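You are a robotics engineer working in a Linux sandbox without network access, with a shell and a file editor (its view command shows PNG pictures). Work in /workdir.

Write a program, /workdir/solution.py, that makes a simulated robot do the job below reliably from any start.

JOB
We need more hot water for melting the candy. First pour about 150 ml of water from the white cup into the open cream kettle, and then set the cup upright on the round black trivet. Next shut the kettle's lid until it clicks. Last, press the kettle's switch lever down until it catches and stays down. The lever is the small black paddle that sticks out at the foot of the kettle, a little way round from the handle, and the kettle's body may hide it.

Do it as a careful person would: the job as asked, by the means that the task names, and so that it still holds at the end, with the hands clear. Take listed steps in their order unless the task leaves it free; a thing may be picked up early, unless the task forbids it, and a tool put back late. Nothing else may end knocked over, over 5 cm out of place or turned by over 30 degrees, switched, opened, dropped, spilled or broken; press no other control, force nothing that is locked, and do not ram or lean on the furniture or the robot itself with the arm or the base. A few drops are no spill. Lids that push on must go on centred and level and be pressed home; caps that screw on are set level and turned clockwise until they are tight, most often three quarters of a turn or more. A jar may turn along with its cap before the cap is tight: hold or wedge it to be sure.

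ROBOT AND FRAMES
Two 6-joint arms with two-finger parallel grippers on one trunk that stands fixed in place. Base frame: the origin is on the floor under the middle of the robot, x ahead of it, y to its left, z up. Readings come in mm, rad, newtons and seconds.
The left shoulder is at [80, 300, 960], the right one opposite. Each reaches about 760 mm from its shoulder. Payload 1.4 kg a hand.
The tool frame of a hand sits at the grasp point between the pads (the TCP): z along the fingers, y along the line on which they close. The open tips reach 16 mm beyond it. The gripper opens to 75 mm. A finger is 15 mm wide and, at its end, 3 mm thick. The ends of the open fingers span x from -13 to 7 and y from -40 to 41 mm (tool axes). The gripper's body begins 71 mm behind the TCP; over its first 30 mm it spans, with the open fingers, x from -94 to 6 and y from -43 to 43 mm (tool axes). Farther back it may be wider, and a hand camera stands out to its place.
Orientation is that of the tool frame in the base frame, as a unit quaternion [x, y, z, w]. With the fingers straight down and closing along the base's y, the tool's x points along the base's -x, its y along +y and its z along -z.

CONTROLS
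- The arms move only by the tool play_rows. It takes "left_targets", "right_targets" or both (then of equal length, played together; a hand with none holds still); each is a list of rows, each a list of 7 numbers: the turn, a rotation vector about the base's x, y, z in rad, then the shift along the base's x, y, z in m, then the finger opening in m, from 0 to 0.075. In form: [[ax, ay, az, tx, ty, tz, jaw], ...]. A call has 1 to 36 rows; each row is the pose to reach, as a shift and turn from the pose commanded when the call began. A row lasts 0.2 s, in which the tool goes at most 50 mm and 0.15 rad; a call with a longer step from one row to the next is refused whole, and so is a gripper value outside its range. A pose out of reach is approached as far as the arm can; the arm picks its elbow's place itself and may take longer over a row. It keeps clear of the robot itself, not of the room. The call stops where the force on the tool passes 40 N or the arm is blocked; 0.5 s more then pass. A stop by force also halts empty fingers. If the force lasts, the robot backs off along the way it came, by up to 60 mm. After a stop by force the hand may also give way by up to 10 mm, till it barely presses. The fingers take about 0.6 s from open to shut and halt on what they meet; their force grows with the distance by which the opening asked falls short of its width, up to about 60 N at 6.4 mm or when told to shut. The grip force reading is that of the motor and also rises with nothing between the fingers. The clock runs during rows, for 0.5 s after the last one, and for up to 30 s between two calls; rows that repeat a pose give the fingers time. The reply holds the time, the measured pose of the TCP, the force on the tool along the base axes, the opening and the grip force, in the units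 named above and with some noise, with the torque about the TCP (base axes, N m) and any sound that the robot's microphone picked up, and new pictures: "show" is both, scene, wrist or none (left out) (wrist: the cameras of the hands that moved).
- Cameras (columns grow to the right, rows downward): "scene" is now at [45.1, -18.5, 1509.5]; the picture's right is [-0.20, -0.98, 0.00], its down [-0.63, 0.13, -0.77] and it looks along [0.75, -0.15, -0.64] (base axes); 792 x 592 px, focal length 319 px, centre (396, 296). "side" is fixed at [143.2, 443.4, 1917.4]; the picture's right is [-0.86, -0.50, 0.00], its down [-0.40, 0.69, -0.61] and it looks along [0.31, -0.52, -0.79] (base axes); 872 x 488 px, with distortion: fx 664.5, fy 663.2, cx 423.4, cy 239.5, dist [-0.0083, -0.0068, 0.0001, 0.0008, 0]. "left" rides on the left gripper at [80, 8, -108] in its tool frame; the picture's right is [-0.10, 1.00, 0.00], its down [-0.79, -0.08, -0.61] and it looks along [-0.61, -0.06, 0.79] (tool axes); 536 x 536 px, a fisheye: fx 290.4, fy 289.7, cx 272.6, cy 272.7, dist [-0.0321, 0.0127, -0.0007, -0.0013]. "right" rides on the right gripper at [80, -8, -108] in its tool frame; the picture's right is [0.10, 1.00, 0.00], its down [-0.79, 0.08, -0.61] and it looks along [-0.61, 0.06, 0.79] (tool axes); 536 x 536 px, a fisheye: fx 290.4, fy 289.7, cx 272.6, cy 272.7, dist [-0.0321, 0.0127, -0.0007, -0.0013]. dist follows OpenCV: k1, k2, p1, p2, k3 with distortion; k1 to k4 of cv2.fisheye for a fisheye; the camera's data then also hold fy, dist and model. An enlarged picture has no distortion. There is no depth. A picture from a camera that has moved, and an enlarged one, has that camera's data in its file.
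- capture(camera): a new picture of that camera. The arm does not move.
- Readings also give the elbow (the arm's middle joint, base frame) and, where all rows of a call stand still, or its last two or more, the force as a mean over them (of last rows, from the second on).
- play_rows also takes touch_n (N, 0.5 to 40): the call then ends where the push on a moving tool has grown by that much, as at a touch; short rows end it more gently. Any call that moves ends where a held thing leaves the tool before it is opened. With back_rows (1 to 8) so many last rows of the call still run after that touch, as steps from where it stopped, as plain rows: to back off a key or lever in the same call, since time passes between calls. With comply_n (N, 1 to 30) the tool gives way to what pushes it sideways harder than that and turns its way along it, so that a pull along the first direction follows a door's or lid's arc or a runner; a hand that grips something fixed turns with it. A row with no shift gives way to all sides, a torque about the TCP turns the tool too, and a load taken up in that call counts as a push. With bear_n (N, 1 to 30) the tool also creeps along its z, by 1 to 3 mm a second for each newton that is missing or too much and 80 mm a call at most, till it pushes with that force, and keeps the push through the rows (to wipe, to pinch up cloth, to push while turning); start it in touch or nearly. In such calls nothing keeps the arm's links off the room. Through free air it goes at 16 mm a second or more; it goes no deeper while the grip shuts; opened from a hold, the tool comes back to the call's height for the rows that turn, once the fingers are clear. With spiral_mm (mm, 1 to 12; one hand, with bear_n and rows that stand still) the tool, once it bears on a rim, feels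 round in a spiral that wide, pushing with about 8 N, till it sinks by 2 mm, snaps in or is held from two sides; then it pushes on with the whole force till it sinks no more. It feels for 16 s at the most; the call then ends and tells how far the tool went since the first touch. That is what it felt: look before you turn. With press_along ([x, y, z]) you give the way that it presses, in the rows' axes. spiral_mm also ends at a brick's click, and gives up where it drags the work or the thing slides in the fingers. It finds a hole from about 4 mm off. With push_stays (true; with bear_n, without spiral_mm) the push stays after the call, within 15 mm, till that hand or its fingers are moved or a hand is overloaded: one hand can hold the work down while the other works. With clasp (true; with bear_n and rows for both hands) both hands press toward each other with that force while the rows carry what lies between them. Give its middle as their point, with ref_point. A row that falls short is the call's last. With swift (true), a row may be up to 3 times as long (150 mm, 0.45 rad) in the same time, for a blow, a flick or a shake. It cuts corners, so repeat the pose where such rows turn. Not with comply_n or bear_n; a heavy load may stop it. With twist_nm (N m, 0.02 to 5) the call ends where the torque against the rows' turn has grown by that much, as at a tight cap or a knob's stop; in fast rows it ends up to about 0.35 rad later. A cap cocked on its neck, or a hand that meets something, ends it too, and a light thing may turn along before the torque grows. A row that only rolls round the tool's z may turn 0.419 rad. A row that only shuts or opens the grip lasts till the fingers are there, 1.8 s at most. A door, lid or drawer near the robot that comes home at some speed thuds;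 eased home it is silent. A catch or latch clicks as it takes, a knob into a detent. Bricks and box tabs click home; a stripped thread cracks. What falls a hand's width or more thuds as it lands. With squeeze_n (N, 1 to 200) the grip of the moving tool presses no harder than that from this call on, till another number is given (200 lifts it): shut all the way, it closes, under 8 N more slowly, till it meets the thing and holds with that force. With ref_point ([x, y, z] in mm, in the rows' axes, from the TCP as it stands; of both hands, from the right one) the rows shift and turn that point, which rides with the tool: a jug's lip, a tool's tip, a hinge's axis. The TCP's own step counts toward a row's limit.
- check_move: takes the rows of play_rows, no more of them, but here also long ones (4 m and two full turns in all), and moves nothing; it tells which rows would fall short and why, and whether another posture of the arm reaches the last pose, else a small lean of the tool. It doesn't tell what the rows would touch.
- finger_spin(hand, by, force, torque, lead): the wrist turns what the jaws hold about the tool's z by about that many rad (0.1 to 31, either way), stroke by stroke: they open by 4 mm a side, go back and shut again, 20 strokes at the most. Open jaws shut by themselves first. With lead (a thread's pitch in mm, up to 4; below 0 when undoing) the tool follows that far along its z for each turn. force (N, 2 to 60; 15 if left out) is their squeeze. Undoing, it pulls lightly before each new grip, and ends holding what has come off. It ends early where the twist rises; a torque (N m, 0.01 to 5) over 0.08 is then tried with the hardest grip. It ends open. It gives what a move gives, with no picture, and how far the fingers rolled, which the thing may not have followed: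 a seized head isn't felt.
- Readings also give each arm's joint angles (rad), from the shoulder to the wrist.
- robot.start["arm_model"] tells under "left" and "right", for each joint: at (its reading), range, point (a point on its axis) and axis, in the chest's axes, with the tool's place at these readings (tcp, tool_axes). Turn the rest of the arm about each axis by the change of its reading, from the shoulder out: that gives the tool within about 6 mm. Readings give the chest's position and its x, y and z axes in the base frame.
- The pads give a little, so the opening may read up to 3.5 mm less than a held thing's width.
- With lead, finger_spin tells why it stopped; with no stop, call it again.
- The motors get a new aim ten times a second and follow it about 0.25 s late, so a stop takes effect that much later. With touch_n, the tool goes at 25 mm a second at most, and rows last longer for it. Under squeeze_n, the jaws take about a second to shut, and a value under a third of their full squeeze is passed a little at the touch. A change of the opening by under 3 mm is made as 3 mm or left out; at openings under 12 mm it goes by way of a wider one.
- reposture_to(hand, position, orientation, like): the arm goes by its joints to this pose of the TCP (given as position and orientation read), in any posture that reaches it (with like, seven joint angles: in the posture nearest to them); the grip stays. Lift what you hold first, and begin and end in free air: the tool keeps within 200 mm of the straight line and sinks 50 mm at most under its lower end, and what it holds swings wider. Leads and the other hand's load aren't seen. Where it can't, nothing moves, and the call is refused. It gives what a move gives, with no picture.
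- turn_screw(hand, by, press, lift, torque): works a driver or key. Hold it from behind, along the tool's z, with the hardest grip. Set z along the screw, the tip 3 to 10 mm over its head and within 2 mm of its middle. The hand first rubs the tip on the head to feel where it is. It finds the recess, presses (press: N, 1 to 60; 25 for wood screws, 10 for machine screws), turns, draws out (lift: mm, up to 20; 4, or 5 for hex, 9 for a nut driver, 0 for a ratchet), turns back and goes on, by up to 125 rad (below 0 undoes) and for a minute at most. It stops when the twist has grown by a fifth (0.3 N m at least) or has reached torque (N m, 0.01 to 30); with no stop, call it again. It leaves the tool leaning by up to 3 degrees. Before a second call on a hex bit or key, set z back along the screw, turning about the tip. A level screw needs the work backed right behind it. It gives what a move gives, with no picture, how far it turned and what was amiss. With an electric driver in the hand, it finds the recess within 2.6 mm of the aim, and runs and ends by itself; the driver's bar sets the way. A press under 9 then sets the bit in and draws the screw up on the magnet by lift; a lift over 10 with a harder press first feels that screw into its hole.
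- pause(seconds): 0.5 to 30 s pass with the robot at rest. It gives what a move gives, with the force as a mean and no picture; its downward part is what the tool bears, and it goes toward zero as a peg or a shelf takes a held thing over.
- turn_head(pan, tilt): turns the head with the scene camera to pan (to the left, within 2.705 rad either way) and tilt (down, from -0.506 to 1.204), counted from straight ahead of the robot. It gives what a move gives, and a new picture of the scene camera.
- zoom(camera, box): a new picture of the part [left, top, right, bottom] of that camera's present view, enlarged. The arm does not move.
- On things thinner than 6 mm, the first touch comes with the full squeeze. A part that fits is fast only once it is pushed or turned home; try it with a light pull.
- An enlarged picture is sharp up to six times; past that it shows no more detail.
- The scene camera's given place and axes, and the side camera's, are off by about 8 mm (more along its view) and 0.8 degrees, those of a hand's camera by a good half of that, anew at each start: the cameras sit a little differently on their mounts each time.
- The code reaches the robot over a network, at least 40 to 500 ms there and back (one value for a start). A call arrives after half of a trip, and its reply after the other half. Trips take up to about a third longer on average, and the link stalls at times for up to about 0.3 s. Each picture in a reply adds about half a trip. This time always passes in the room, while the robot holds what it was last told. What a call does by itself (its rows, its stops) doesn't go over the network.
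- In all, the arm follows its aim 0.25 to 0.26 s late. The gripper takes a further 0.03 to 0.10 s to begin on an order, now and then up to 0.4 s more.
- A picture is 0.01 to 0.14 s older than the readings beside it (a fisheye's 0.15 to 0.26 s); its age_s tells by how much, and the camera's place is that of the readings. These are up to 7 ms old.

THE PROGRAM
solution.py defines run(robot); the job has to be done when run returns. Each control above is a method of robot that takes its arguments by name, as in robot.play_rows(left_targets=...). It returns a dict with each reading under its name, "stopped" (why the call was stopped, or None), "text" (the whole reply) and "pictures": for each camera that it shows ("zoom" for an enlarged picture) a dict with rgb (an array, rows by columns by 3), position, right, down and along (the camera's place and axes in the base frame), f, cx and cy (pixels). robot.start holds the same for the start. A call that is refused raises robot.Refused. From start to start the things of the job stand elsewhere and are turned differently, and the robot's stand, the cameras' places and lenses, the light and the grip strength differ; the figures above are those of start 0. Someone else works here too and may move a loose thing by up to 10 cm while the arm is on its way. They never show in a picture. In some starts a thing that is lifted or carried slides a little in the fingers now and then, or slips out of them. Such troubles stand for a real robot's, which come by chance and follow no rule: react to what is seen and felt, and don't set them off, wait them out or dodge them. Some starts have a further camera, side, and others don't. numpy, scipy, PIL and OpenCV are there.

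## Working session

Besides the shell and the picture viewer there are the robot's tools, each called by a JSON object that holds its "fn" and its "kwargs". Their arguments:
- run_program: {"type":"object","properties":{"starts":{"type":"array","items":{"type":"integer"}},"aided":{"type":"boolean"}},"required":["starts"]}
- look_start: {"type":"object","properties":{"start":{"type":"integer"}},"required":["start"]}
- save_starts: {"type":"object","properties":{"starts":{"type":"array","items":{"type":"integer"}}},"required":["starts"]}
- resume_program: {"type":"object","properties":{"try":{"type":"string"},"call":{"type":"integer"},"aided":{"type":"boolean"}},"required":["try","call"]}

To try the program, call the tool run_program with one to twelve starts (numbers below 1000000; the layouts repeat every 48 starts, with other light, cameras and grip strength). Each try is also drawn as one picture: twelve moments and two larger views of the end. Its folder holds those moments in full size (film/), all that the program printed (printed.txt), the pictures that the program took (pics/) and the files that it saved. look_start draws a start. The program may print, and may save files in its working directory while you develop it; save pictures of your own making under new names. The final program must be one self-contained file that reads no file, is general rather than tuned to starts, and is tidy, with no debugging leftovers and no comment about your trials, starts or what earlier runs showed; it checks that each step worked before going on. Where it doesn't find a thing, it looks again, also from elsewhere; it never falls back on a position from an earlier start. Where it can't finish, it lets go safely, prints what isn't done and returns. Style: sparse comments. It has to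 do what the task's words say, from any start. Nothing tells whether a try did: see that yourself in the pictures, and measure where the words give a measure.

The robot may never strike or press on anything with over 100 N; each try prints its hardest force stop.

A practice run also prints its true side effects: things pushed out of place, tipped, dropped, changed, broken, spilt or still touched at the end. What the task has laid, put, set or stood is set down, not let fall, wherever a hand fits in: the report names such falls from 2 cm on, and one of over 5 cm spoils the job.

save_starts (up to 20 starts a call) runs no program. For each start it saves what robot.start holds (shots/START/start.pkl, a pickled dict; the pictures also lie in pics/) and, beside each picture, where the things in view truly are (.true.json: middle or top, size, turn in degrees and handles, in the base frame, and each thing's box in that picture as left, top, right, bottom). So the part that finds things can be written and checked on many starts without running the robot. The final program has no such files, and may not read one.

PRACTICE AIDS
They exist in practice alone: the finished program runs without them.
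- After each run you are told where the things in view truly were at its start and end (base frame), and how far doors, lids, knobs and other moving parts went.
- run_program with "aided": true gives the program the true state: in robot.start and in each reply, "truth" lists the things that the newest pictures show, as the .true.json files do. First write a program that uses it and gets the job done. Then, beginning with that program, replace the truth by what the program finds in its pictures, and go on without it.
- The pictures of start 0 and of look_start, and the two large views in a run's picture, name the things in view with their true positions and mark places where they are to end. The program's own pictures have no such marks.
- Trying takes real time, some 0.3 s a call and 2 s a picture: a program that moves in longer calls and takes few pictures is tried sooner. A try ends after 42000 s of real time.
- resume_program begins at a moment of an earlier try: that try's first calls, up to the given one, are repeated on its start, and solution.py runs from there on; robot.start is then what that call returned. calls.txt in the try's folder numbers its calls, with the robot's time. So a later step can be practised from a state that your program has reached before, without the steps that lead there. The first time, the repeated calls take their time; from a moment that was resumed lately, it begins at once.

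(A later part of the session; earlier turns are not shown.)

View /workdir/runs/045_start5626/film.png

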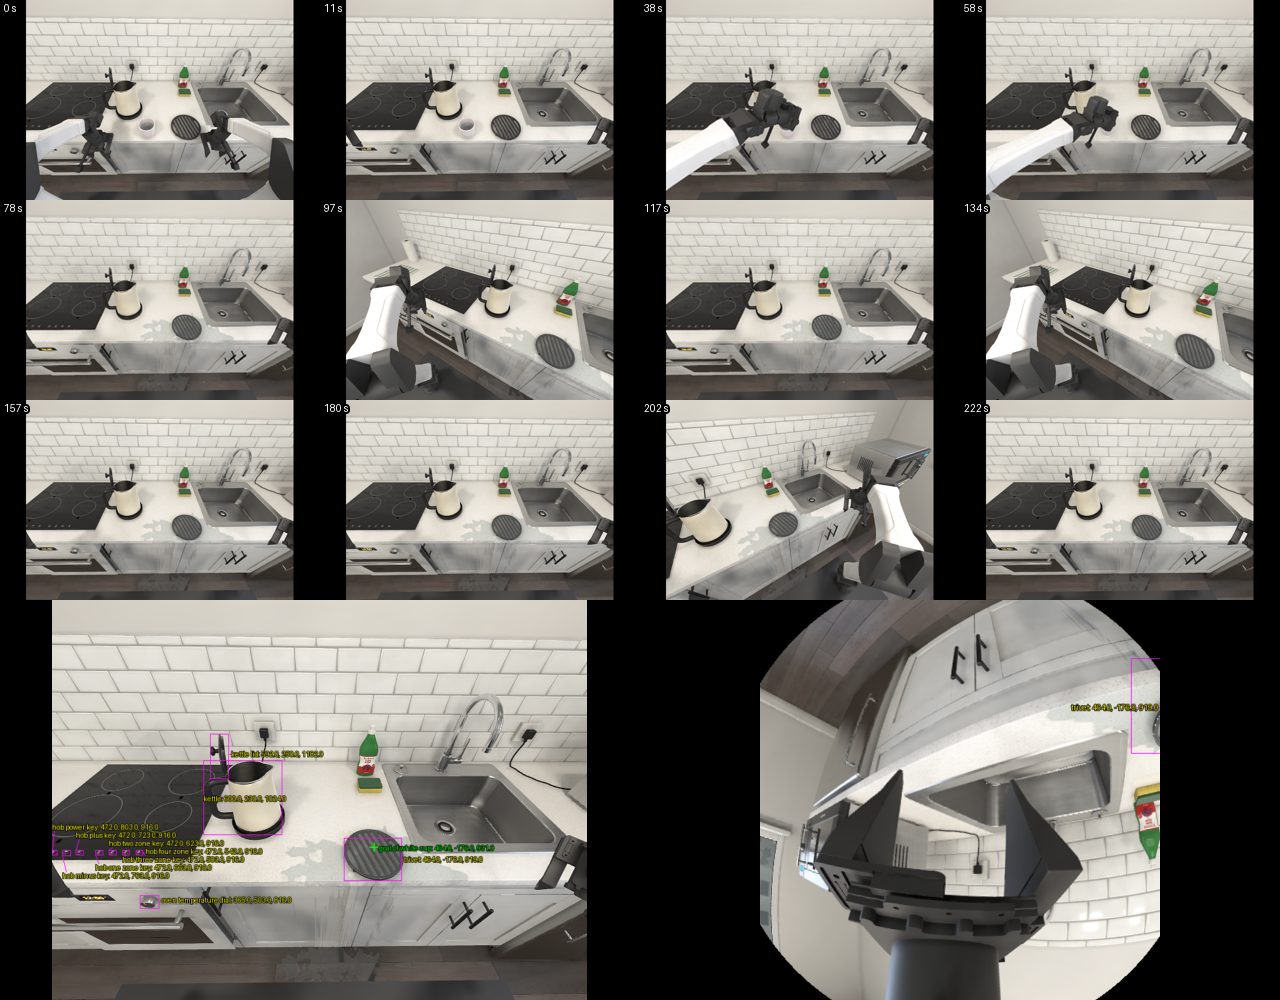

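View /workdir/runs/045_start8128/film.png

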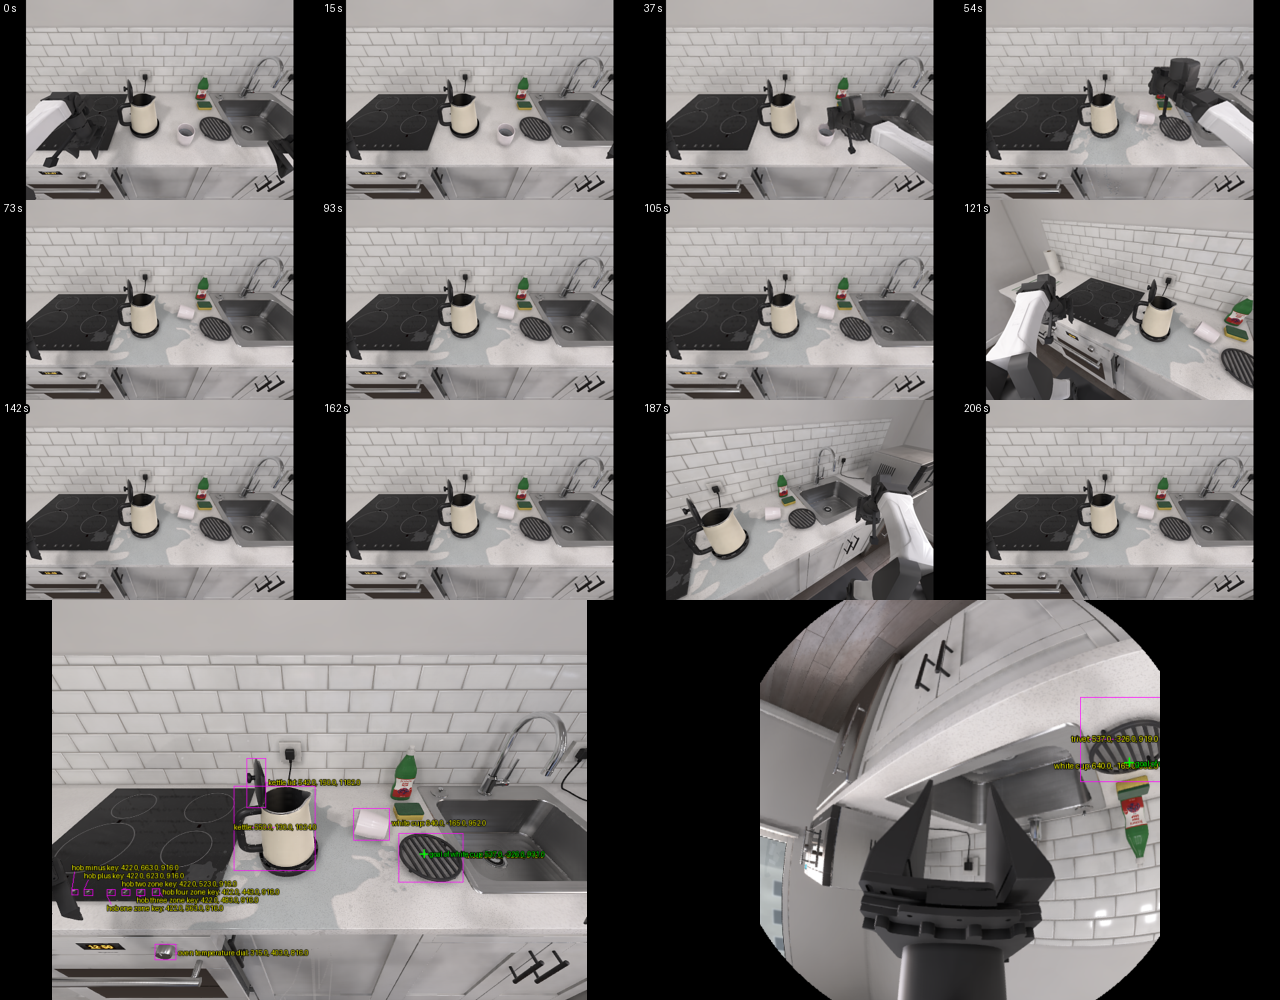

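```bash
cd /workdir && cp dev/S.py dev/final_045.py; for s in 5626 8128; do echo == $s; ls runs/045_start$s/pics/*.png | xargs -n1 basename | head -24 | tr '\n' ' '; echo; sed -n 8,30p runs/045_start$s/calls.txt | tr '\n' ';'; echo; ls runs/045_start$s/film; done; ls src dev; cat src/z_debug.py
```

```text
== 5626
000_left.png 000_right.png 000_scene.png 000_side.png 007_scene.png 008_zoom.png 009_scene.png 010_zoom.png 011_scene.png 012_zoom.png 016_left.png 019_left.png 026_left.png 033_zoom.png 034_zoom.png 036_zoom.png 037_scene.png 038_zoom.png 039_zoom.png 040_zoom.png 041_scene.png 042_zoom.png 043_zoom.png 044_zoom.png 
8 22.8 s zoom;9 24.6 s capture;10 26.5 s zoom;11 38.0 s play_rows;12 39.8 s play_rows;13 40.1 s capture;14 45.2 s play_rows;15 45.5 s capture;16 51.1 s play_rows;17 52.6 s play_rows;18 54.8 s play_rows;19 57.6 s play_rows;20 57.9 s capture;21 62.2 s play_rows;22 64.0 s play_rows;23 65.9 s play_rows;24 72.1 s play_rows;25 72.4 s zoom;26 77.6 s zoom;27 79.6 s zoom;28 81.2 s capture;29 83.0 s zoom;30 84.8 s zoom;
00_0s.png
01_11s.png
02_38s.png
03_58s.png
04_78s.png
05_97s.png
06_117s.png
07_134s.png
08_157s.png
09_180s.png
10_202s.png
11_222s.png
== 8128
000_left.png 000_right.png 000_scene.png 000_side.png 004_scene.png 005_zoom.png 006_scene.png 007_zoom.png 008_scene.png 009_zoom.png 013_right.png 016_right.png 023_right.png 030_zoom.png 031_zoom.png 033_zoom.png 034_scene.png 035_zoom.png 036_zoom.png 037_zoom.png 038_scene.png 039_zoom.png 040_zoom.png 041_zoom.png 
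8 19.8 s zoom;9 30.1 s play_rows;10 31.8 s play_rows;11 31.9 s capture;12 36.6 s play_rows;13 36.7 s capture;14 41.9 s play_rows;15 43.3 s play_rows;16 45.5 s play_rows;17 48.1 s play_rows;18 48.2 s capture;19 54.3 s play_rows;20 56.1 s play_rows;21 57.9 s play_rows;22 62.7 s play_rows;23 62.9 s zoom;24 70.1 s zoom;25 71.5 s zoom;26 72.9 s capture;27 74.1 s zoom;28 75.3 s zoom;29 76.4 s zoom;30 79.1 s turn_head;
00_0s.png
01_15s.png
02_37s.png
03_54s.png
04_73s.png
05_93s.png
06_105s.png
07_121s.png
08_142s.png
09_162s.png
10_187s.png
11_206s.png
dev:
S.py
common.py
ct.py
e1.py
e2.py
e3.py
e4.py
e5.py
ed.py
false.pkl
final_038.py
final_045.py
fs.py
geo.py
j1.py
j2.py
j3.py
kin.py
lg.sh
lib0.py
lib1.py
lv.py
lv2.py
lv3.py
m.py
mk.sh
mock.py
pp.py
rp.py
sh.py
sl.py
t.py
t1.py
t10.py
t11.py
t12.py
t2.py
t3.py
t4.py
t5.py
t6.py
t7.py
t8.py
t9.py
u1.py
u10.py
u2.py
u3.py
u4.py
u5.py
u6.py
u7.py
u8.py
u9.py
vis0.py

src:
a_geo.py
b_arm.py
c_world.py
d_plan.py
e_see.py
f_rig.py
g_job.py
x1.py
x10.py
x2.py
x3.py
x4.py
x5.py
x6.py
x7.py
x8.py
x9.py
x_rig.py
z_debug.py


import pickle, sys
np.set_printoptions(precision=0, suppress=True, linewidth=200)
MOVES=[]; LOG=[]; SHOTS=[]; BRIEF=[]; JOB=[]
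def log(*a): LOG.append('%3d %s'%(getattr(JOB[0].rig,'n',0),' '.join(str(x) for x in a)))
def _wrap(cls,name,after):
    f=getattr(cls,name)
    def g(self,*a,**k):
        r=f(self,*a,**k); after(self,r,*a,**k); return r
    setattr(cls,name,g)
_wrap(Job,'__init__',lambda s,r,*a,**k:JOB.append(s))
def _call(s,r,name,**k):
    s.n=getattr(s,'n',0)+1
    ex=[l for l in r['text'].split('\n') if 'heard' in l or 'out of reach' in l]
    if r.get('stopped') or ex: log('!!',r.get('stopped'),*ex)
    if r.get('stopped'): BRIEF.append('STOP@%d'%s.n)
_wrap(Rig,'call',_call)
def _align(v,r,outline,o,A,*a):
    fr=sys._getframe(2); who=fr.f_code.co_qualname.split('.')[1]
    log('align',who,'%.2f'%r[2],r[0],'d',r[0]-o,'tilt %.1f>%.1f'%(tilt_of(A),tilt_of(r[1])),'yaw %.0f'%bearing(r[1][:,0]),'open',[a.opening for a in JOB[0].rig.arms.values()])
    if who!='wrist_view':
        SHOTS.append(dict(who=who,n=JOB[0].rig.n,pic=dict(v.picture,rgb=cv2.imencode('.png',v.rgb)[1]),eye=v.eye.copy(),balls=v.balls,guess=(o,A),got=r,edges=outline(v,*r[:2]),args=a,pose={h:x.pose for h,x in JOB[0].rig.arms.items()}))
        if r[2]<(.8 if 'cup' in who else .68) and sum('low' in b for b in BRIEF)<8: BRIEF.append('low:%s=%.2f'%(who,r[2]))
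_wrap(View,'align',_align)
def _seen(s,r,*a,**k):
    log('water',r); BRIEF.append('o%.1f'%s.carrier.opening+('/%dml'%r if r is not None else ''))
_wrap(Job,'measure_water',_seen); _wrap(Job,'pick_cup',_seen)
_wrap(Press,'aim_at',lambda s,r,*a,**k:log('press plan',s.hand,'%.0f'%s.cost,s.angles))
_wrap(Job,'choose_hold',lambda s,r,*a,**k:BRIEF.append('%s%d %dml'%(r[0].hand[0],r[1].slant,s.water)))
_wrap(Job,'plan_pour',lambda s,r,*a,**k:log('pour plan',a[0],a[1].slant,'%.0f'%r.cost,r.shape))
def _follow(s,r,path,**k):
    who=sys._getframe(2).f_code.co_name
    if who=='move': who=sys._getframe(3).f_code.co_name
    log('  follow',s.hand,who,s.pose[0],'err',s.pose[0]-tool_pose(s.hand,np.array(path[-1]))[0],'F',s.force,np.array(s.rig.state[s.hand+'_ft_force']),'o',s.opening)
    MOVES.append((s.hand,who,s.aim,s.q,s.drag,s.give(s.q,s.force),r))
    e=norm(s.pose[0]-tool_pose(s.hand,np.array(path[-1]))[0])
    if e>13 and who!='press': BRIEF.append('err%d@%d'%(e,s.rig.n))
    if who=='press' and 'click' in s.rig.state['text']: BRIEF.append('%s:click%dN'%(s.hand[0],s.force[2]))
    if 'truth' in s.rig.robot.start and (who=='pour' or (who=='travel' and sys._getframe(4).f_code.co_name=='pour')): _truth(who)
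def _truth(who):
    j=JOB[0]; a=j.carrier; T={t['name']:t for t in j.rig.robot.capture(camera='scene')['truth']}; w=j.rig.robot.capture(camera=a.hand); j.rig.n+=2
    T.update({t['name']:t for t in w['truth']}); rim,A=j.hold.cup_pose(*a.pose); k=j.scene.kettle; p=w['pictures'][a.hand]
    e=(np.array(T['white cup']['centre'])-T['kettle']['centre']-[11,-30,-114])-(rim-47.5*A[:,2]-k.foot)
    log('TRUTH',who,e,'tilt %.1f true'%tilt_of(A),T['white cup'].get('tilt'),'gap %d'%k.gap(placed(rim,A,CUP_SHELL)).min())
    TRUTHS.append(dict(who=who,T=T,pic=dict(p,rgb=cv2.imencode('.png',p['rgb'])[1]),cup=(rim,A),kettle=(k.foot,k.axes),pose=a.pose,hand=a.hand,shift=j.rig.shifts[a.hand],opening=a.opening))
    pickle.dump(TRUTHS,open('truths.pkl','wb'))
TRUTHS=[]
_wrap(Job,'measure_water',lambda s,r,*a,**k:'truth' in s.rig.robot.start and _truth('show'))
_wrap(Arm,'follow',_follow)
_glows=glows
def glows(*a):
    r=_glows(*a); BRIEF.append('lit' if r else 'UNLIT'); return r
_run=run
def run(robot):
    try: _run(robot)
    finally:
        print(*BRIEF,'t%d'%JOB[0].rig.state['clock']); open('log.txt','w').write('\n'.join(LOG)+'\n'); pickle.dump(MOVES,open('moves.pkl','wb')); pickle.dump(SHOTS,open('fits.pkl','wb'))xargs: basename: terminated by signal 13
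xargs: basename: terminated by signal 13
```

```bash
cd /workdir && cat runs/045_start5626/pics/026_left.json | head -40; python3 - <<'E'
import cv2,glob,numpy as np
def third(run):
    f=[x for x in sorted(glob.glob(f'runs/{run}/pics/*.png')) if ('left' in x or 'right' in x) and '/000_' not in x]
    return f[2]
runs=['045_start5626','045_start8128','045_start9212','045_start2919','045_start7613','045_start2710']
ims=[]
for r in runs:
    im=cv2.imread(third(r)); im=im[90:480,70:470]; cv2.putText(im,r[9:],(5,22),0,.7,(0,0,255),2); ims.append(im)
cv2.imwrite('v/held6.png',np.vstack([np.hstack(ims[0::2]),np.hstack(ims[1::2])]))
E
sed -n 57,333p solution.py
```

```text
{"position": [312.8, 122.7, 1025.0], "right": [0.6891, 0.721, 0.0724], "down": [-0.0295, -0.072, 0.997], "along": [0.724, -0.6892, -0.0284], "f": 290.4, "cx": 272.6, "cy": 272.7, "fy": 289.7, "dist": [-0.0321, 0.0127, -0.0007, -0.0013], "model": "fisheye", "age_s": 0.219}# ---------------------------------------------------------------- arms

SIDE = {"left": 1, "right": -1}
UPPER_ARM, FOREARM, WRIST = 264.0, 252.2, 73.8
ELBOW_OFFSET = -0.24013
TOOL = np.array([43.6, 0, 166.3])
CAMERA = np.array([80.0, 0, -108])
LOW = np.array([-2.58, -1.536, 0.035, -1.536, 0.035, -2.059])
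HIGH = np.array([3.02, 2.059, 3.054, 1.536, 3.107, 2.059])
STIFFNESS = np.array([80, 80, 80, 10, 10, 10]) * 1000.0  # N mm / rad
FRICTION = np.array([3.5, 12, 7.5, 7, 5, 4.5]) / 1000  # rad by which a joint trails


def shoulder(hand):
    return np.array([60.0, 300 * SIDE[hand], 960])


def joints_for(hand, position, axes):
    """Joint angles for tool poses, and how far upper arm and forearm must span for them."""
    side = SIDE[hand]
    wrist = position - axes @ TOOL - shoulder(hand)
    pan = np.arctan2(wrist[..., 1], wrist[..., 0])
    cos, sin = np.cos(pan)[..., None], np.sin(pan)[..., None]
    out = axes[..., 0, :] * cos + axes[..., 1, :] * sin
    across = axes[..., 1, :] * cos - axes[..., 0, :] * sin
    up = axes[..., 2, :]
    dip = np.arctan2(-up[..., 2], out[..., 2])
    swing = np.arcsin(np.clip(across[..., 2], -1, 1))
    far = norm(wrist[..., :2]) - 20 - WRIST * np.cos(dip)
    high = wrist[..., 2] + WRIST * np.sin(dip)
    span = np.hypot(far, high)
    bend = np.arccos(np.clip((span**2 - UPPER_ARM**2 - FOREARM**2) / (2 * UPPER_ARM * FOREARM), -1, 0.98))
    lift = np.arctan2(far, high) - np.arctan2(FOREARM * np.sin(bend), UPPER_ARM + FOREARM * np.cos(bend))
    elbow = bend - ELBOW_OFFSET
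    x_along = out[..., 0] * np.cos(dip) - up[..., 0] * np.sin(dip)
    x_below = -out[..., 0] * np.sin(dip) - up[..., 0] * np.cos(dip)
    roll = np.arctan2(across[..., 0] * np.cos(swing) - x_along * np.sin(swing), x_below)
    pitch = dip + np.pi / 2 - lift - elbow
    return np.stack([-side * pan, lift, elbow, pitch, np.pi / 2 + side * swing, -side * roll], -1), span


def links(hand, q):
    """Places of the shoulder, the elbow and the two wrist joints."""
    out = heading(np.degrees(-SIDE[hand] * q[..., 0]))
    leans = np.cumsum(q[..., 1:4], -1) + [0, ELBOW_OFFSET, 0]
    chain = [shoulder(hand) + 20 * out]
    for k, length in enumerate((UPPER_ARM, FOREARM, WRIST)):
        lean = leans[..., k, None]
        chain.append(chain[-1] + length * (out * np.sin(lean) + UP * np.cos(lean)))
    return chain


def tool_pose(hand, q):
    side, a = SIDE[hand], np.degrees(q)
    axes = (turn(UP, -side * a[..., 0]) @ turn(LEFT, a[..., 1:4].sum(-1))
            @ turn(AHEAD, side * (90 - a[..., 4])) @ turn(UP, -side * a[..., 5]))
    return links(hand, q)[-1] + axes @ TOOL, axes


def jacobian(hand, q, point):
    """Shift of a point of the tool for each joint, in mm / rad."""
    position, axes = tool_pose(hand, q[..., None, :] + 1e-4 * np.eye(7)[:, 1:])
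    at = position + axes @ point
    return (at[..., 1:, :] - at[..., :1, :]) / 1e-4


def joint_room(q):
    return np.minimum(q - LOW, HIGH - q).min(-1)


def densify(path, step=0.03):
    parts = [np.linspace(a, b, int(abs(b - a).max() / step) + 2)[1:] for a, b in zip(path, path[1:])]
    return np.vstack([path[0]] + parts)


class Arm:
    """Moves one soft arm along joint paths, making up for its sag and friction."""

    def __init__(self, rig, hand):
        self.rig, self.hand = rig, hand
        self.aim, self.jaw, self.adrift = self.q, self.opening, False
        self.drag = np.zeros(6)
        self.trail = []  # the way by which it has entered a tight place
        self.force, self.force_at = np.zeros(3), np.zeros(3)

    @property
    def pose(self):
        state = self.rig.state
        return (np.array(state[self.hand + "_position"], float),
                Rotation.from_quat(state[self.hand + "_orientation"]).as_matrix())

    @property
    def q(self):
        return joints_for(self.hand, *self.pose)[0]

    @property
    def opening(self):
        return self.rig.state[self.hand + "_opening"]

    def give(self, q, force):
        return (jacobian(self.hand, q, self.force_at) @ force[..., None])[..., 0] / STIFFNESS

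    def timed(self, path, speed, spin):
        path = densify(path)
        position, axes = tool_pose(self.hand, path)
        angles = Rotation.from_matrix(axes[1:] @ np.swapaxes(axes[:-1], 1, 2)).magnitude()
        times = np.max([norm(np.diff(position, axis=0)) / speed, np.degrees(angles) / spin,
                        abs(np.diff(path, axis=0)).max(1) / 0.5], axis=0)
        times = np.r_[0, np.cumsum(times + 1e-9)]
        count = int(times[-1] / 0.2 + min(2.0, np.sqrt(times[-1] / 0.2))) + 1
        pace = np.minimum(3, np.minimum(np.arange(count) + 1, count - np.arange(count)))
        at = np.cumsum(pace) / pace.sum() * times[-1]
        return np.stack([np.interp(at, times, column) for column in path.T], 1)

    def follow(self, path, speed=150, spin=28, jaw=None, force=None, lead=0, rest=0):
        """Runs through joint angles. The force that the tool bears changes over `lead` rows first."""
        start = self.q
        rows = self.timed([start, *path], speed, spin)
        rows = np.vstack([np.tile(start, (lead, 1)), rows, np.tile(rows[-1], (rest, 1))])
        share = np.minimum(1, (np.arange(len(rows)) + 1) / (lead or len(rows) - rest))[:, None]
        forces = self.force + share * (0 if force is None else force - self.force)
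        aims = rows - self.give(rows, forces)
        for k, step in enumerate(np.diff(np.vstack([start, rows]), axis=0)):
            self.drag = np.clip(self.drag + step / FRICTION, -1, 1)
            aims[k] += FRICTION * self.drag
        self.force = forces[-1]
        return self.play(aims, jaw)

    def settle(self):
        """A stop leaves the commanded pose unknown; in free air it follows from the readings."""
        if self.adrift:
            self.aim, self.adrift = self.q + FRICTION * self.drag - self.give(self.q, self.force), False

    def grip(self, jaw, rows=4):
        return self.play(np.tile(self.aim, (rows, 1)), jaw)

    def play(self, aims, jaw=None):
        self.jaw = self.jaw if jaw is None else jaw
        aims = np.clip(aims, np.maximum(LOW, [-9, -9, 0.1 - ELBOW_OFFSET, -9, -9, -9]) + 0.02, HIGH - 0.02)
        aims = np.vstack([self.aim, aims])
        position, axes = tool_pose(self.hand, aims)
        angles = Rotation.from_matrix(axes[1:] @ np.swapaxes(axes[:-1], 1, 2)).magnitude()
        splits = np.maximum(norm(np.diff(position, axis=0)) / 45, angles / 0.135).astype(int) + 2
        aims = np.vstack([np.linspace(a, b, n)[1:] for a, b, n in zip(aims, aims[1:], splits)])
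        for part in np.array_split(aims, (len(aims) + 35) // 36):
            origin, frame = tool_pose(self.hand, self.aim)
            position, axes = tool_pose(self.hand, part)
            rows = np.c_[Rotation.from_matrix(axes @ frame.T).as_rotvec(), (position - origin) / 1000,
                         np.full(len(part), np.clip(self.jaw, 0, 75) / 1000)]
            reply = self.rig.call("play_rows", **{self.hand + "_targets": rows.tolist()})
            short = np.array(re.findall(r"short by ([\d.]+) mm and ([\d.]+) rad", reply["text"]), float).reshape(-1, 2)
            if reply["stopped"] or (short > [3, 0.1]).any():
                self.aim, self.adrift = self.q, True
                return False
            self.aim, self.adrift = part[-1], self.adrift or len(short) > 0
        return True


# ---------------------------------------------------------------- shapes

COUNTER = 910.0
CUP_HEIGHT, CUP_BORE, CUP_RADIUS = 95.0, 39.8, 43.7
KETTLE_TOP, TRIVET_TOP = 212.0, 18.0
HINGE, LID_OPEN, LID_AJAR = np.array([61.7, 0, 215]), 82.0, 3.0
KNOB = np.array([-74.5, 0, 12])  # its root, from the hinge
PADDLE = 116 * heading(-60.0) + 42 * UP
FINGER = np.array([[-33.5, 0, -23.4], [-10.6, 0, 11.7], [5.4, 0, 16.3], [5.4, 3, 16.3], [5.3, 7.5, -9.5],
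                   [8.7, 16.7, -40.5], [8.7, 22.8, -56]])
CUP_OUTSIDE = np.array([(0, CUP_RADIUS), (-22, 43.3), (-45, 42.9), (-68, 39.6), (-91, 36.4), (-CUP_HEIGHT, 33.5)])
CUP_INSIDE = np.array([(0, CUP_BORE), (-45, 38.8), (-86.3, 32.7), (-86.4, 0)])


def revolve(profile, step):
    return np.vstack([heading(np.arange(0.0, 360, step)) * r + z * UP for z, r in profile])


CUP_SHELL = revolve(CUP_OUTSIDE, 30)
CUP_BALLS = np.array([(0, 0, -20, 48.0), (0, 0, -70, 45.0)])
LINK_BALLS = 8
LID_FACE = np.array([(u, v, 3) for u in (-90, -78, -66, -54) for v in (-24, -8, 8, 24)])


def cup_volume(level, tilt):
    """Millilitres that lie below a level, counted from the middle of the tilted cup's rim."""
    z = np.arange(CUP_INSIDE[-2, 0] + 0.1, 0, 0.2)
    r = np.interp(-z, -CUP_INSIDE[:, 0], CUP_INSIDE[:, 1])
    lean = np.radians(max(tilt, 0.3))
    wet = np.clip((level - z * np.cos(lean)) / (r * np.sin(lean)), -1, 1)
    return (r**2 * (np.arccos(-wet) + wet * np.sqrt(1 - wet**2))).sum() * 0.2 / 1000


def spilling_tilt(volume):
    """The tilt at which the cup just keeps this much; water stands 2 mm proud of the lip."""
    tilts = np.arange(90.0, 0, -1)
    return np.interp(volume, [cup_volume(2 - CUP_BORE * np.sin(np.radians(t)), t) for t in tilts], tilts)


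def cup_weight(volume):
    return -(2.75 + 0.0098 * volume) * UP


def hand_balls(hand, jaw):
    """The hand as balls (x, y, z, radius) in the tool frame; the first four are the fingers' ends."""
    finger = [(2, 2, 10, 5), (0, 4, -3, 8), (-3, 7, -18, 11), (-18, 9, -28, 11), (-6, 11, -36, 13),
              (-8, 14, -55, 16), (-35, 14, -55, 16), (-60, 11, -57, 14), (-82, 11, -58, 14)]
    balls = [(x, s * (y + jaw / 2), z, r) for x, y, z, r in finger for s in (1, -1)]
    balls += [(x, y, -84, 19) for x in (-12, -44, -76) for y in (-30, 0, 30)]
    balls += [(-44, 0, z, 31) for z in (-120, -145, -168)] + [(-80, 0, -116, 22)]
    balls += [(x, y * SIDE[hand], z, r) for x, y, z, r in ((86, 8, -117, 19), (55, 6, -122, 9), (25, 4, -126, 9))]
    return np.array(balls, float)


def arm_balls(hand, q, jaw):
    balls = hand_balls(hand, jaw)
    _, elbow, cuff, wrist = links(hand, q)
    top = unit(np.cross(wrist - cuff, np.cross(UP, wrist - shoulder(hand))))
    along = [elbow + (cuff - elbow) * t for t in np.linspace(0, 1, 6)] + [(cuff + wrist) / 2, wrist + 52 * top]
    return (np.concatenate([placed(*tool_pose(hand, q), balls[:, :3]), np.stack(along, -2)], -2),
            np.r_[balls[:, 3], np.full(LINK_BALLS, 42)])


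def hidden(eye, points, centres, radii):
    """Which points lie behind one of the balls as seen from the eye."""
    rays, balls = points - eye, centres - eye
    along = unit(rays) @ np.swapaxes(balls, -1, -2)
    inside = ((balls**2).sum(-1) - radii**2)[..., None, :] < along**2
    return (inside & (along > 0) & (along < norm(rays)[..., None] + radii)).any(-1)


def segment_gap(points, a, b):
    t = np.clip((points - a) @ (b - a) / ((b - a) @ (b - a)), 0, 1)
    return norm(points - a - t[..., None] * (b - a))


def corner_gap(a, b):
    return np.hypot(np.maximum(a, 0), np.maximum(b, 0)) + np.minimum(np.maximum(a, b), 0)


class Kettle:
    """Its frame stands on the counter, with x toward the handle."""

    def __init__(self, foot, axes, lid=LID_OPEN):
        self.foot, self.axes, self.lid = foot, axes, lid
        self.mouth = self.at(KETTLE_TOP * UP)

    def at(self, points):
        return self.foot + np.asarray(points) @ self.axes.T

    def on_lid(self, points, angle):
        return self.at(HINGE + np.asarray(points) @ turn(LEFT, angle).T)

    def parts(self, points, lid=None):
        """Distances to body, spout, band, base, foot, mouth, handle, lid, stem, knob and lever."""
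        p = (points - self.foot) @ self.axes
        x, y, z = np.moveaxis(p, -1, 0)
        u, v, w = np.moveaxis((p - HINGE) @ turn(LEFT, self.lid if lid is None else lid), -1, 0)
        out, across, _ = np.moveaxis(p @ turn(UP, bearing(PADDLE)), -1, 0)
        r, on_lid, on_knob = np.hypot(x, y), np.hypot(u + HINGE[0], v), np.hypot(u - KNOB[0], v)
        loop = corner_gap(x + 0.031 * z - 99.5, abs(z - 127.3) - 38.5) - 30.3
        dome = 12 - 7.8 * np.minimum(on_lid / 60, 1)**2
        return np.array([
            corner_gap(r - np.interp(z, [36, 124, KETTLE_TOP], [79.2, 70.3, 60.8]), abs(z - 124) - 87),
            segment_gap(p, np.array([-50, 0, 190]), np.array([-69, 0, 204])) - 9,
            corner_gap(abs(r - 60.8) - 1.5, abs(z - 207.5) - 3.5),
            corner_gap(r - 89.7, abs(z - 13) - 12),
            corner_gap(r - 77.7, abs(z - 25) - 15),
            corner_gap(r - 58, abs(z - 211) - 0.6),
            np.maximum(corner_gap(abs(loop) - 2.1, abs(y) - 1.1) - 9, 50 - x),
            corner_gap(np.maximum(on_lid - 59.4, -103 - u), np.maximum(-4.2 - w, w - dome)),
            corner_gap(on_knob - 5.5, abs(w - 14) - 8),
            corner_gap(on_knob - 8.8, abs(w - 24.6) - 1.5) - 3,
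            corner_gap(corner_gap(abs(out - 105) - 22, abs(across) - 11), abs(z - 38) - 3)])

    def gap(self, points, lid=None):
        return self.parts(points, lid)[:-1].min(0)
```

View /workdir/v/held6.png

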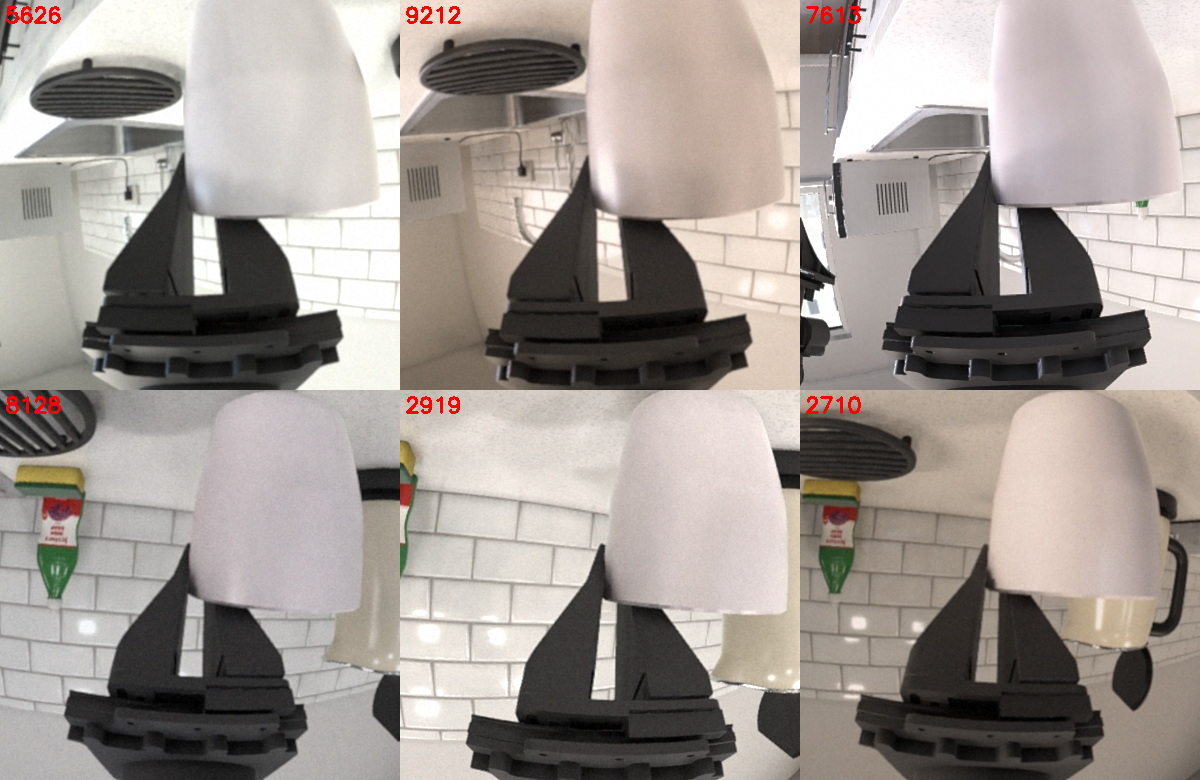

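```bash
cd /workdir && sed -n 334,452p solution.py; for s in 4162 2528; do echo == $s; cat runs/042_start$s/printed.txt; grep -E "follow|align|water|!!" runs/042_start$s/log.txt | sed -n 10,36p | cut -c1-170; done; ls runs | sed 's/_start.*//' | uniq -c | tr '\n' ';'
```

```text
# ---------------------------------------------------------------- planning

def excess(v):
    return np.maximum(v, 0)


def minimise(cost, low, high, count=900, rounds=22, guess=None):
    """Evolutionary search within a box; `cost` rates many candidates at once."""
    rng = np.random.default_rng(0)
    low, high = np.array(low, float), np.array(high, float)
    x = rng.uniform(low, high, (count, len(low)))
    if guess is not None:
        x[:30] = guess + np.linspace(0, 0.2, 30)[:, None] * (x[:30] - guess)
    c = cost(x)
    for k in range(rounds):
        keep = np.argsort(c)[:30]
        x, c = x[keep], c[keep]
        a, b, base = (x[rng.integers(n, size=120)] for n in (30, 30, max(4, 30 - 2 * k)))
        new = base + 0.6 * (a - b) + rng.normal(size=base.shape) * (high - low) * 0.05 * 0.85**k
        new = np.clip(new, low, high)
        x, c = np.vstack([x, new]), np.r_[c, cost(new)]
    return x[c.argmin()], c.min()


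def strain(q, span):
    """Zero for an easy posture, 100 and more for one that the arm cannot take."""
    return 0.02 * excess(span - 480)**2 + 25 * excess(span - 508) + 1200 * excess(0.2 - joint_room(q))


def crowding(gap, wanted):
    return 100 * (excess(wanted - gap) / wanted)**2


class Scene:
    """What stands on the counter, as far as it is known."""

    def __init__(self, kettle=None, cup=None, trivet=None):
        self.kettle, self.cup, self.trivet = kettle, cup, trivet

    def gap(self, points, lid=None):
        gaps = [points[..., 2] - COUNTER - 6]
        if self.kettle:
            gaps = [(points - self.kettle.foot) @ self.kettle.axes[:, 2] - 6, self.kettle.gap(points, lid)]
        for top, radius in ((self.cup, 45), (self.trivet, 90)):
            if top is not None:
                gaps.append(corner_gap(norm(points[..., :2] - top[:2]) - radius, points[..., 2] - top[2]))
        return np.min(gaps, axis=0)

    def arm_gaps(self, hand, q, jaw=0, lid=None):
        centres, radii = arm_balls(hand, q, jaw)
        return self.gap(centres, lid) - radii

    def route(self, hand, start, goal, jaw=0, hold=None):
        """Joint path that keeps clear of things and keeps a held cup from tilting further."""
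        def rate(q):
            gap, tilt = self.arm_gaps(hand, q, jaw).min(-1), np.zeros(q.shape[:-1])
            if hold:
                rim, axes = hold.cup_pose(*tool_pose(hand, q))
                gap = np.minimum(gap, self.gap(placed(rim, axes, CUP_SHELL)).min(-1))
                tilt = tilt_of(axes)
            return gap, tilt

        def path(bulge):
            return start + t * (goal - start) + 4 * t * (1 - t) * bulge[..., None, :]

        def cost(bulge):
            q = path(bulge)
            gap, tilt = rate(q)
            return (3 * excess(wanted - gap) + 6 * excess(tilt - steepest) + 1000 * excess(-joint_room(q))
                    + 1000 * excess(min(0.5, start[2], goal[2]) - q[..., 2])).max(-1) + 8 * norm(bulge)

        t = np.linspace(0, 1, 21)[:, None]
        ends, tilts = rate(np.array([start, goal]))
        wanted = np.interp(t[:, 0], [0, 0.3, 0.7, 1], np.minimum([ends[0], 45, 45, ends[1]], 45))
        steepest = max(tilts.max(), 20)
        bulge = np.zeros(6)
        if cost(bulge) > 3:
            bulge, worst = minimise(cost, [-0.6] * 6, [0.6] * 6, count=120, rounds=6)
            if worst > 70:
                raise Trouble(f"no free way for the {hand} arm")
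        return path(bulge)[1:]


def fingertip(jaw, finger):
    return np.array([2, finger * (jaw / 2 + 2), 7])


def pointing(hand, target, angles, tip):
    axes = tool_axes(*np.moveaxis(angles, -1, 0))
    return joints_for(hand, target - axes @ tip, axes)


def yielding(hand, q, tip, force):
    """Cost of how far the joints give under a downward push, and of their running out of range."""
    lever = jacobian(hand, q, tip)[..., 2]
    aim = q - lever * force / STIFFNESS
    return (lever**2 / STIFFNESS).sum(-1) + 100 * excess(0.05 - joint_room(aim))


def plan_sweep(scene, hand):
    """Joint path on which the shut fingertips tip the lid over, beside its knob."""
    kettle, tip = scene.kettle, fingertip(0.0, 0)
    angles = np.array([LID_OPEN + 28, LID_OPEN, 65, 48, 30])
    near = 27 * np.sign((shoulder(hand) - kettle.foot) @ kettle.axes[:, 1])
    spots = np.array([kettle.on_lid([-70, near, 13], a) for a in angles])

    def cost(x):
        q, span = pointing(hand, spots, x[:, None], tip)
        gaps = np.min([scene.arm_gaps(hand, q[:, k], lid=min(a, LID_OPEN)) for k, a in enumerate(angles)], axis=0)
        return strain(q, span).max(-1) + crowding(gaps[:, 10:].min(-1), 25) + 0.1 * abs(x[:, 2])

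    ahead = bearing(kettle.foot - shoulder(hand))
    x, worst = minimise(cost, [ahead - 60, 0, -90], [ahead + 60, 70, 90], 300, 6)
    return worst, hand, pointing(hand, spots, x, tip)[0]


class Press:
    """How a fingertip, or both (finger 0), can come down on a spot through the given heights."""

== 4162
Poured about 165 ml.
Done.
r35 184ml low:cup_from=0.69 o7.7 o6.7/197ml o5.5/32ml l:click15N l:click6N lit t232
 11 align cup_from 0.69 [ 366. -116. 1031.] d [16. 13. 19.] tilt 0.0>5.3 yaw -65 open [74.9, 49.9]
 12   follow right pick_cup [ 390. -147. 1061.] err [-3.  0.  2.] F [0. 0. 0.] [0. 3. 2.] o 49.9
 13 align wrist_view 1.00 [ 384. -150. 1063.] d [-6. -3.  2.] tilt 120.2>120.2 yaw -159 open [74.9, 49.9]
 13 align cup_from 0.96 [ 374. -111. 1028.] d [-2. -0.  0.] tilt 5.6>5.4 yaw -65 open [74.9, 49.9]
 13 align cup_from 0.96 [ 374. -111. 1028.] d [ 9. 10. -2.] tilt 5.6>5.4 yaw -65 open [74.9, 49.9]
 14   follow right pick_cup [ 392. -146. 1027.] err [-1. -0. -2.] F [0. 0. 0.] [-1.  0.  2.] o 49.9
 15   follow right pick_cup [ 394. -144. 1017.] err [ 0.  0. -2.] F [0. 0. 0.] [0. 0. 2.] o 49.9
 17   follow right pick_cup [ 392. -147. 1055.] err [0. 1. 1.] F [ 0.  0. -5.] [-0.  0. -8.] o 7.7
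 18 align see_held_cup 0.99 [ 376. -112. 1067.] d [3. 1. 3.] tilt 5.7>7.2 yaw -62 open [74.9, 7.7]
 18 water None
 19   follow right travel [ 523.  -34. 1279.] err [-1.  1.  1.] F [ 0.  0. -5.] [-4. -3. -9.] o 6.7
 20 align see_held_cup 0.94 [ 505.    1. 1250.] d [  4.   1. -33.] tilt 32.3>33.0 yaw -67 open [74.9, 6.7]
 20 water 197.57180334490187
 21 align find_kettle 0.76 [544.  53. 910.] d [ 0. -0. -0.] tilt 0.0>0.0 yaw 108 open [74.9, 6.7]
 22   follow right travel [ 536.  -42. 1274.] err [ 1. -1. -2.] F [ 0.  0. -5.] [ -4.  -5. -10.] o 6.0
 23   follow right tip_cup [ 559.   10. 1239.] err [ 3.  3. -8.] F [ 0.  0. -3.] [ 6.  4. -1.] o 6.0
 24   follow right tip_cup [ 548.   15. 1239.] err [ 1.  2. -4.] F [ 0.  0. -3.] [ 6.  4. -2.] o 6.0
 25   follow right tip_cup [ 537.  -42. 1279.] err [ 1. -0.  2.] F [ 0.  0. -3.] [6. 6. 1.] o 6.0
 26   follow right travel [ 515.  -41. 1291.] err [-0.  3.  1.] F [ 0.  0. -3.] [-0. -2. -4.] o 5.5
 27 align see_held_cup 0.95 [ 511.   -1. 1266.] d [ 5. -2. -3.] tilt 32.7>40.4 yaw -84 open [74.9, 5.5]
 27 water 32.60678237797569
 28   follow right travel [ 574. -370. 1081.] err [-1.  1.  2.] F [ 0.  0. -3.] [ 1. -0. -0.] o 5.3
 29 align find_trivet 0.80 [ 569. -327.  903.] d [-0.  0.  1.] tilt 0.0>0.0 yaw -0 open [74.9, 5.3]
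 30 align see_held_cup 0.87 [ 570. -326. 1066.] d [2. 1. 4.] tilt 0.4>1.8 yaw -98 open [74.9, 5.3]
 31   follow right set_cup_down [ 575. -371. 1052.] err [ 2. -0.  0.] F [ 0.  0. -3.] [ 7. -1. -0.] o 5.3
 32 align see_held_cup 0.85 [ 570. -329. 1035.] d [-1. -2. -1.] tilt 0.4>0.3 yaw -98 open [74.9, 5.3]
 33   follow right set_cup_down [ 575. -369. 1039.] err [ 2. -1.  7.] F [ 0.  0. -3.] [ 6. -2.  1.] o 5.3
== 2528
Poured about 153 ml.
Done.
r25 194ml o12.0 o6.4/201ml o6.4/48ml l:click21N l:click10N lit t304
 13 align wrist_view 1.00 [ 593. -126. 1053.] d [-18. -12.  -3.] tilt 115.6>115.6 yaw -160 open [75.2, 50.0]
 13 align cup_from 0.99 [ 586.  -96. 1003.] d [ -8. -16.  -3.] tilt 0.0>3.2 yaw -70 open [75.2, 50.0]
 13 align cup_from 0.98 [ 586.  -96. 1003.] d [ 2. -7. -7.] tilt 0.0>3.2 yaw -70 open [75.2, 50.0]
 14   follow right pick_cup [ 604. -132. 1036.] err [-0.  0. -1.] F [0. 0. 0.] [5. 2. 0.] o 50.0
 15 align wrist_view 0.99 [ 585. -144. 1034.] d [-19. -12.  -2.] tilt 116.3>116.3 yaw -166 open [75.2, 50.0]
 15 align cup_from 0.91 [ 589.  -98. 1004.] d [ 3. -3.  2.] tilt 3.2>3.2 yaw -70 open [75.2, 50.0]
 15 align cup_from 0.88 [ 589.  -99. 1004.] d [14.  7.  0.] tilt 3.2>3.1 yaw -70 open [75.2, 50.0]
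 16   follow right pick_cup [ 605. -134. 1014.] err [-0. -0.  5.] F [0. 0. 0.] [-1.  0.  1.] o 50.0
 17   follow right pick_cup [ 604. -133.  989.] err [-1.  0. -4.] F [0. 0. 0.] [-6. -1. -1.] o 50.0
 19   follow right pick_cup [ 607. -136. 1032.] err [ 1. -0. -2.] F [ 0.  0. -5.] [-0.  0. -7.] o 12.0
 20 align see_held_cup 0.99 [ 590. -102. 1043.] d [-1. -1.  5.] tilt 3.6>2.4 yaw -73 open [75.2, 12.0]
 20 water None
 21   follow right travel [ 570.   29. 1262.] err [-1.  1. -3.] F [ 0.  0. -5.] [-6. -3. -9.] o 6.4
 22 align see_held_cup 0.80 [ 544.   81. 1262.] d [ 4. 27.  1.] tilt 31.2>43.6 yaw -52 open [75.2, 6.4]
 22 water 201.7334792011907
 23 align find_kettle 0.82 [616. 122. 909.] d [ 0.  0. -1.] tilt 0.0>0.0 yaw 110 open [75.2, 6.4]
 24   follow right travel [ 590.    6. 1232.] err [-3.  1.  3.] F [ 0.  0. -5.] [-10.  -8. -12.] o 6.4
 25   follow right tip_cup [ 648.   51. 1209.] err [ 0. -0. -3.] F [ 0.  0. -3.] [ 1.  1. -2.] o 6.4
 26   follow right tip_cup [ 647.   55. 1217.] err [ 0. -0. -0.] F [ 0.  0. -3.] [ 1.  1. -2.] o 6.4
 27   follow right tip_cup [ 595.    6. 1228.] err [ 2.  1. -2.] F [ 0.  0. -3.] [ -6.  -3. -10.] o 6.4
 28   follow right travel [ 545.  -11. 1244.] err [-1.  0. -3.] F [ 0.  0. -3.] [-1. -1. -3.] o 6.4
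 29 align see_held_cup 0.87 [ 533.   49. 1253.] d [-9.  2. -0.] tilt 31.7>31.8 yaw -72 open [75.2, 6.4]
 29 water 48.58561324520953
 30   follow right travel [ 586. -348. 1060.] err [-3. -1. -4.] F [ 0.  0. -3.] [-4.  1. -4.] o 6.4
 31 align find_trivet 0.85 [ 602. -287.  910.] d [ 1. -0. -1.] tilt 0.0>0.0 yaw 0 open [75.2, 6.4]
 32 align see_held_cup 0.89 [ 601. -289. 1070.] d [ 2. -1.  6.] tilt 0.7>0.3 yaw -93 open [75.2, 6.4]
 33   follow right set_cup_down [ 587. -346. 1028.] err [-0. -0. -5.] F [ 0.  0. -3.] [ 5. -1. -1.] o 6.4
      1 003;      1 004;      8 005;      1 006;      1 007;      1 008;      1 009;      1 010;      1 011;      1 012;      3 013;      1 014;      1 015;      2 016;      5 017;      6 018;      1 019;      6 020;      1 021;      4 022;      4 023;      4 024;      1 025;      1 026;      1 027;      1 028;      6 029;      8 030;      1 031;      8 032;      1 033;      1 034;     10 035;      2 036;      4 037;     12 038;      3 039;      4 040;      5 041;     12 042;     12 043;     12 044;     12 045;
```

```bash
cd /workdir && cat > solution.py <<'E'
def run(robot):
    print(robot.start.get("stopped"))
    print(robot.start["text"][:1500])
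E
echo ok
```

```text
ok
```

{"fn": "resume_program", "kwargs": {"try": "045_start8128", "call": 19}}

```text
start 8128: the program ran to its end; ended at 54 s after 0 calls; force stops 0; side effects: white cup tipped; spilled 189 ml or g; white cup was dropped, not set down; something was spilt; picture: runs/046_start8128/film.png
truly, at the start (base frame, mm): white cup middle [457.0, -129.0, 958.0], turned -132.0 degrees; kettle middle [550.0, 130.0, 1024.0], turned 110.0 degrees; trivet middle [537.0, -326.0, 919.0], turned 12.0 degrees; kettle lid middle [542.0, 150.0, 1182.0], turned to 82.0 degrees (shut 0.0, open 82.0); kettle switch middle [633.0, 185.0, 948.0], turned to 0.0 degrees (shut 0.0, open 14.0); hob four zone key middle [422.0, 443.0, 916.0], slid to -0.0 (shut 0.0, open 2.0); oven temperature dial middle [315.0, 403.0, 816.0], turned to -0.0 degrees (shut 0.0, open 260.0); hob three zone key middle [422.0, 483.0, 916.0], slid to -0.0 (shut 0.0, open 2.0); hob two zone key middle [422.0, 523.0, 916.0], slid to -0.0 (shut 0.0, open 2.0); hob one zone key middle [422.0, 563.0, 916.0], slid to -0.0 (shut 0.0, open 2.0); kettle base middle [561.0, 100.0, 921.0], turned -71.0 degrees; hob plus key middle [422.0, 623.0, 916.0], slid to -0.0 (shut 0.0, open 2.0); hob minus key middle [422.0, 663.0, 916.0], slid to -0.0 (shut 0.0, open 2.0); hob power key middle [422.0, 703.0, 916.0], slid to -0.0 (shut 0.0, open 2.0)
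truly, at the end (base frame, mm): white cup middle [597.0, -156.0, 952.0], turned -42.0 degrees; kettle middle [550.0, 130.0, 1024.0], turned 110.0 degrees; trivet middle [537.0, -326.0, 919.0], turned 12.0 degrees; kettle lid middle [542.0, 150.0, 1182.0], turned to 82.0 degrees (shut 0.0, open 82.0); kettle switch middle [633.0, 185.0, 948.0], turned to 0.0 degrees (shut 0.0, open 14.0); hob three zone key middle [422.0, 483.0, 916.0], slid to -0.0 (shut 0.0, open 2.0); hob four zone key middle [422.0, 443.0, 916.0], slid to -0.0 (shut 0.0, open 2.0); hob two zone key middle [422.0, 523.0, 916.0], slid to -0.0 (shut 0.0, open 2.0); hob one zone key middle [422.0, 563.0, 916.0], slid to -0.0 (shut 0.0, open 2.0); oven temperature dial middle [315.0, 403.0, 816.0], turned to -0.0 degrees (shut 0.0, open 260.0); hob plus key middle [422.0, 623.0, 916.0], slid to -0.0 (shut 0.0, open 2.0); hob minus key middle [422.0, 663.0, 916.0], slid to -0.0 (shut 0.0, open 2.0); hob power key middle [422.0, 703.0, 916.0], slid to -0.0 (shut 0.0, open 2.0); oven mode dial middle [315.0, 743.0, 816.0], turned to -0.0 degrees (shut 0.0, open 270.0); kettle base middle [561.0, 100.0, 921.0], turned -71.0 degrees; sponge middle [740.0, -320.0, 926.0]
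truly, parts that move: kettle lid turns from 0 (shut) to 82 (open) degrees: 82 at the start, 82 to 82 on the way, 82 at the end; kettle switch turns from 0 (shut) to 14 (open) degrees: 0 at the start, 0 to 0 on the way, 0 at the end; hob four zone key slides from 0 (shut) to 2 (open) mm: -0 at the start, -0 to -0 on the way, -0 at the end; oven temperature dial turns from 0 (shut) to 260 (open) degrees: -0 at the start, -0 to -0 on the way, -0 at the end; hob three zone key slides from 0 (shut) to 2 (open) mm: -0 at the start, -0 to -0 on the way, -0 at the end; hob two zone key slides from 0 (shut) to 2 (open) mm: -0 at the start, -0 to -0 on the way, -0 at the end; hob one zone key slides from 0 (shut) to 2 (open) mm: -0 at the start, -0 to -0 on the way, -0 at the end; hob plus key slides from 0 (shut) to 2 (open) mm: -0 at the start, -0 to -0 on the way, -0 at the end
stopped in row 10 (right hand): the held thing left the tool; the commanded pose is now the measured one
clock: 54.3
left_position: [253.5, 479.5, 1073.8]
left_orientation: [-0.351, 0.897, 0.097, 0.249]
left_ft_force: [0.1, 0.2, 0.1]
left_torque: [0.01, 0.02, 0.02]
left_opening: 75.0
left_grasp_force: 0.1
left_joint angles: [-0.749, -0.298, 0.0, 1.745, 1.154, 1.569, -0.003]
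left_elbow: [18.0, 261.0, 1212.1]
right_position: [522.5, -127.1, 1224.0]
right_orientation: [-0.09, 0.767, 0.088, 0.63]
right_ft_force: [0.0, -0.1, 0.6]
right_torque: [-0.03, -0.05, 0.0]
right_opening: 0.0
right_grasp_force: 37.3
right_joint angles: [0.401, 0.044, 0.0, 1.403, 0.318, 1.714, 0.051]
right_elbow: [89.1, -288.2, 1224.1]
right joints allow a turn about the tool's z of: [1.92, -2.094]
chest position: [0.2, 0.1, 959.9]
chest axes: [[1.0, 0.0, 0.0], [0.0, 1.0, 0.0], [0.0, 0.0, 1.0]]
head pan, tilt: [-0.007, 0.654]
heard: thud
stopped in row 10 (right hand): the held thing left the tool; the commanded pose is now the measured one
```

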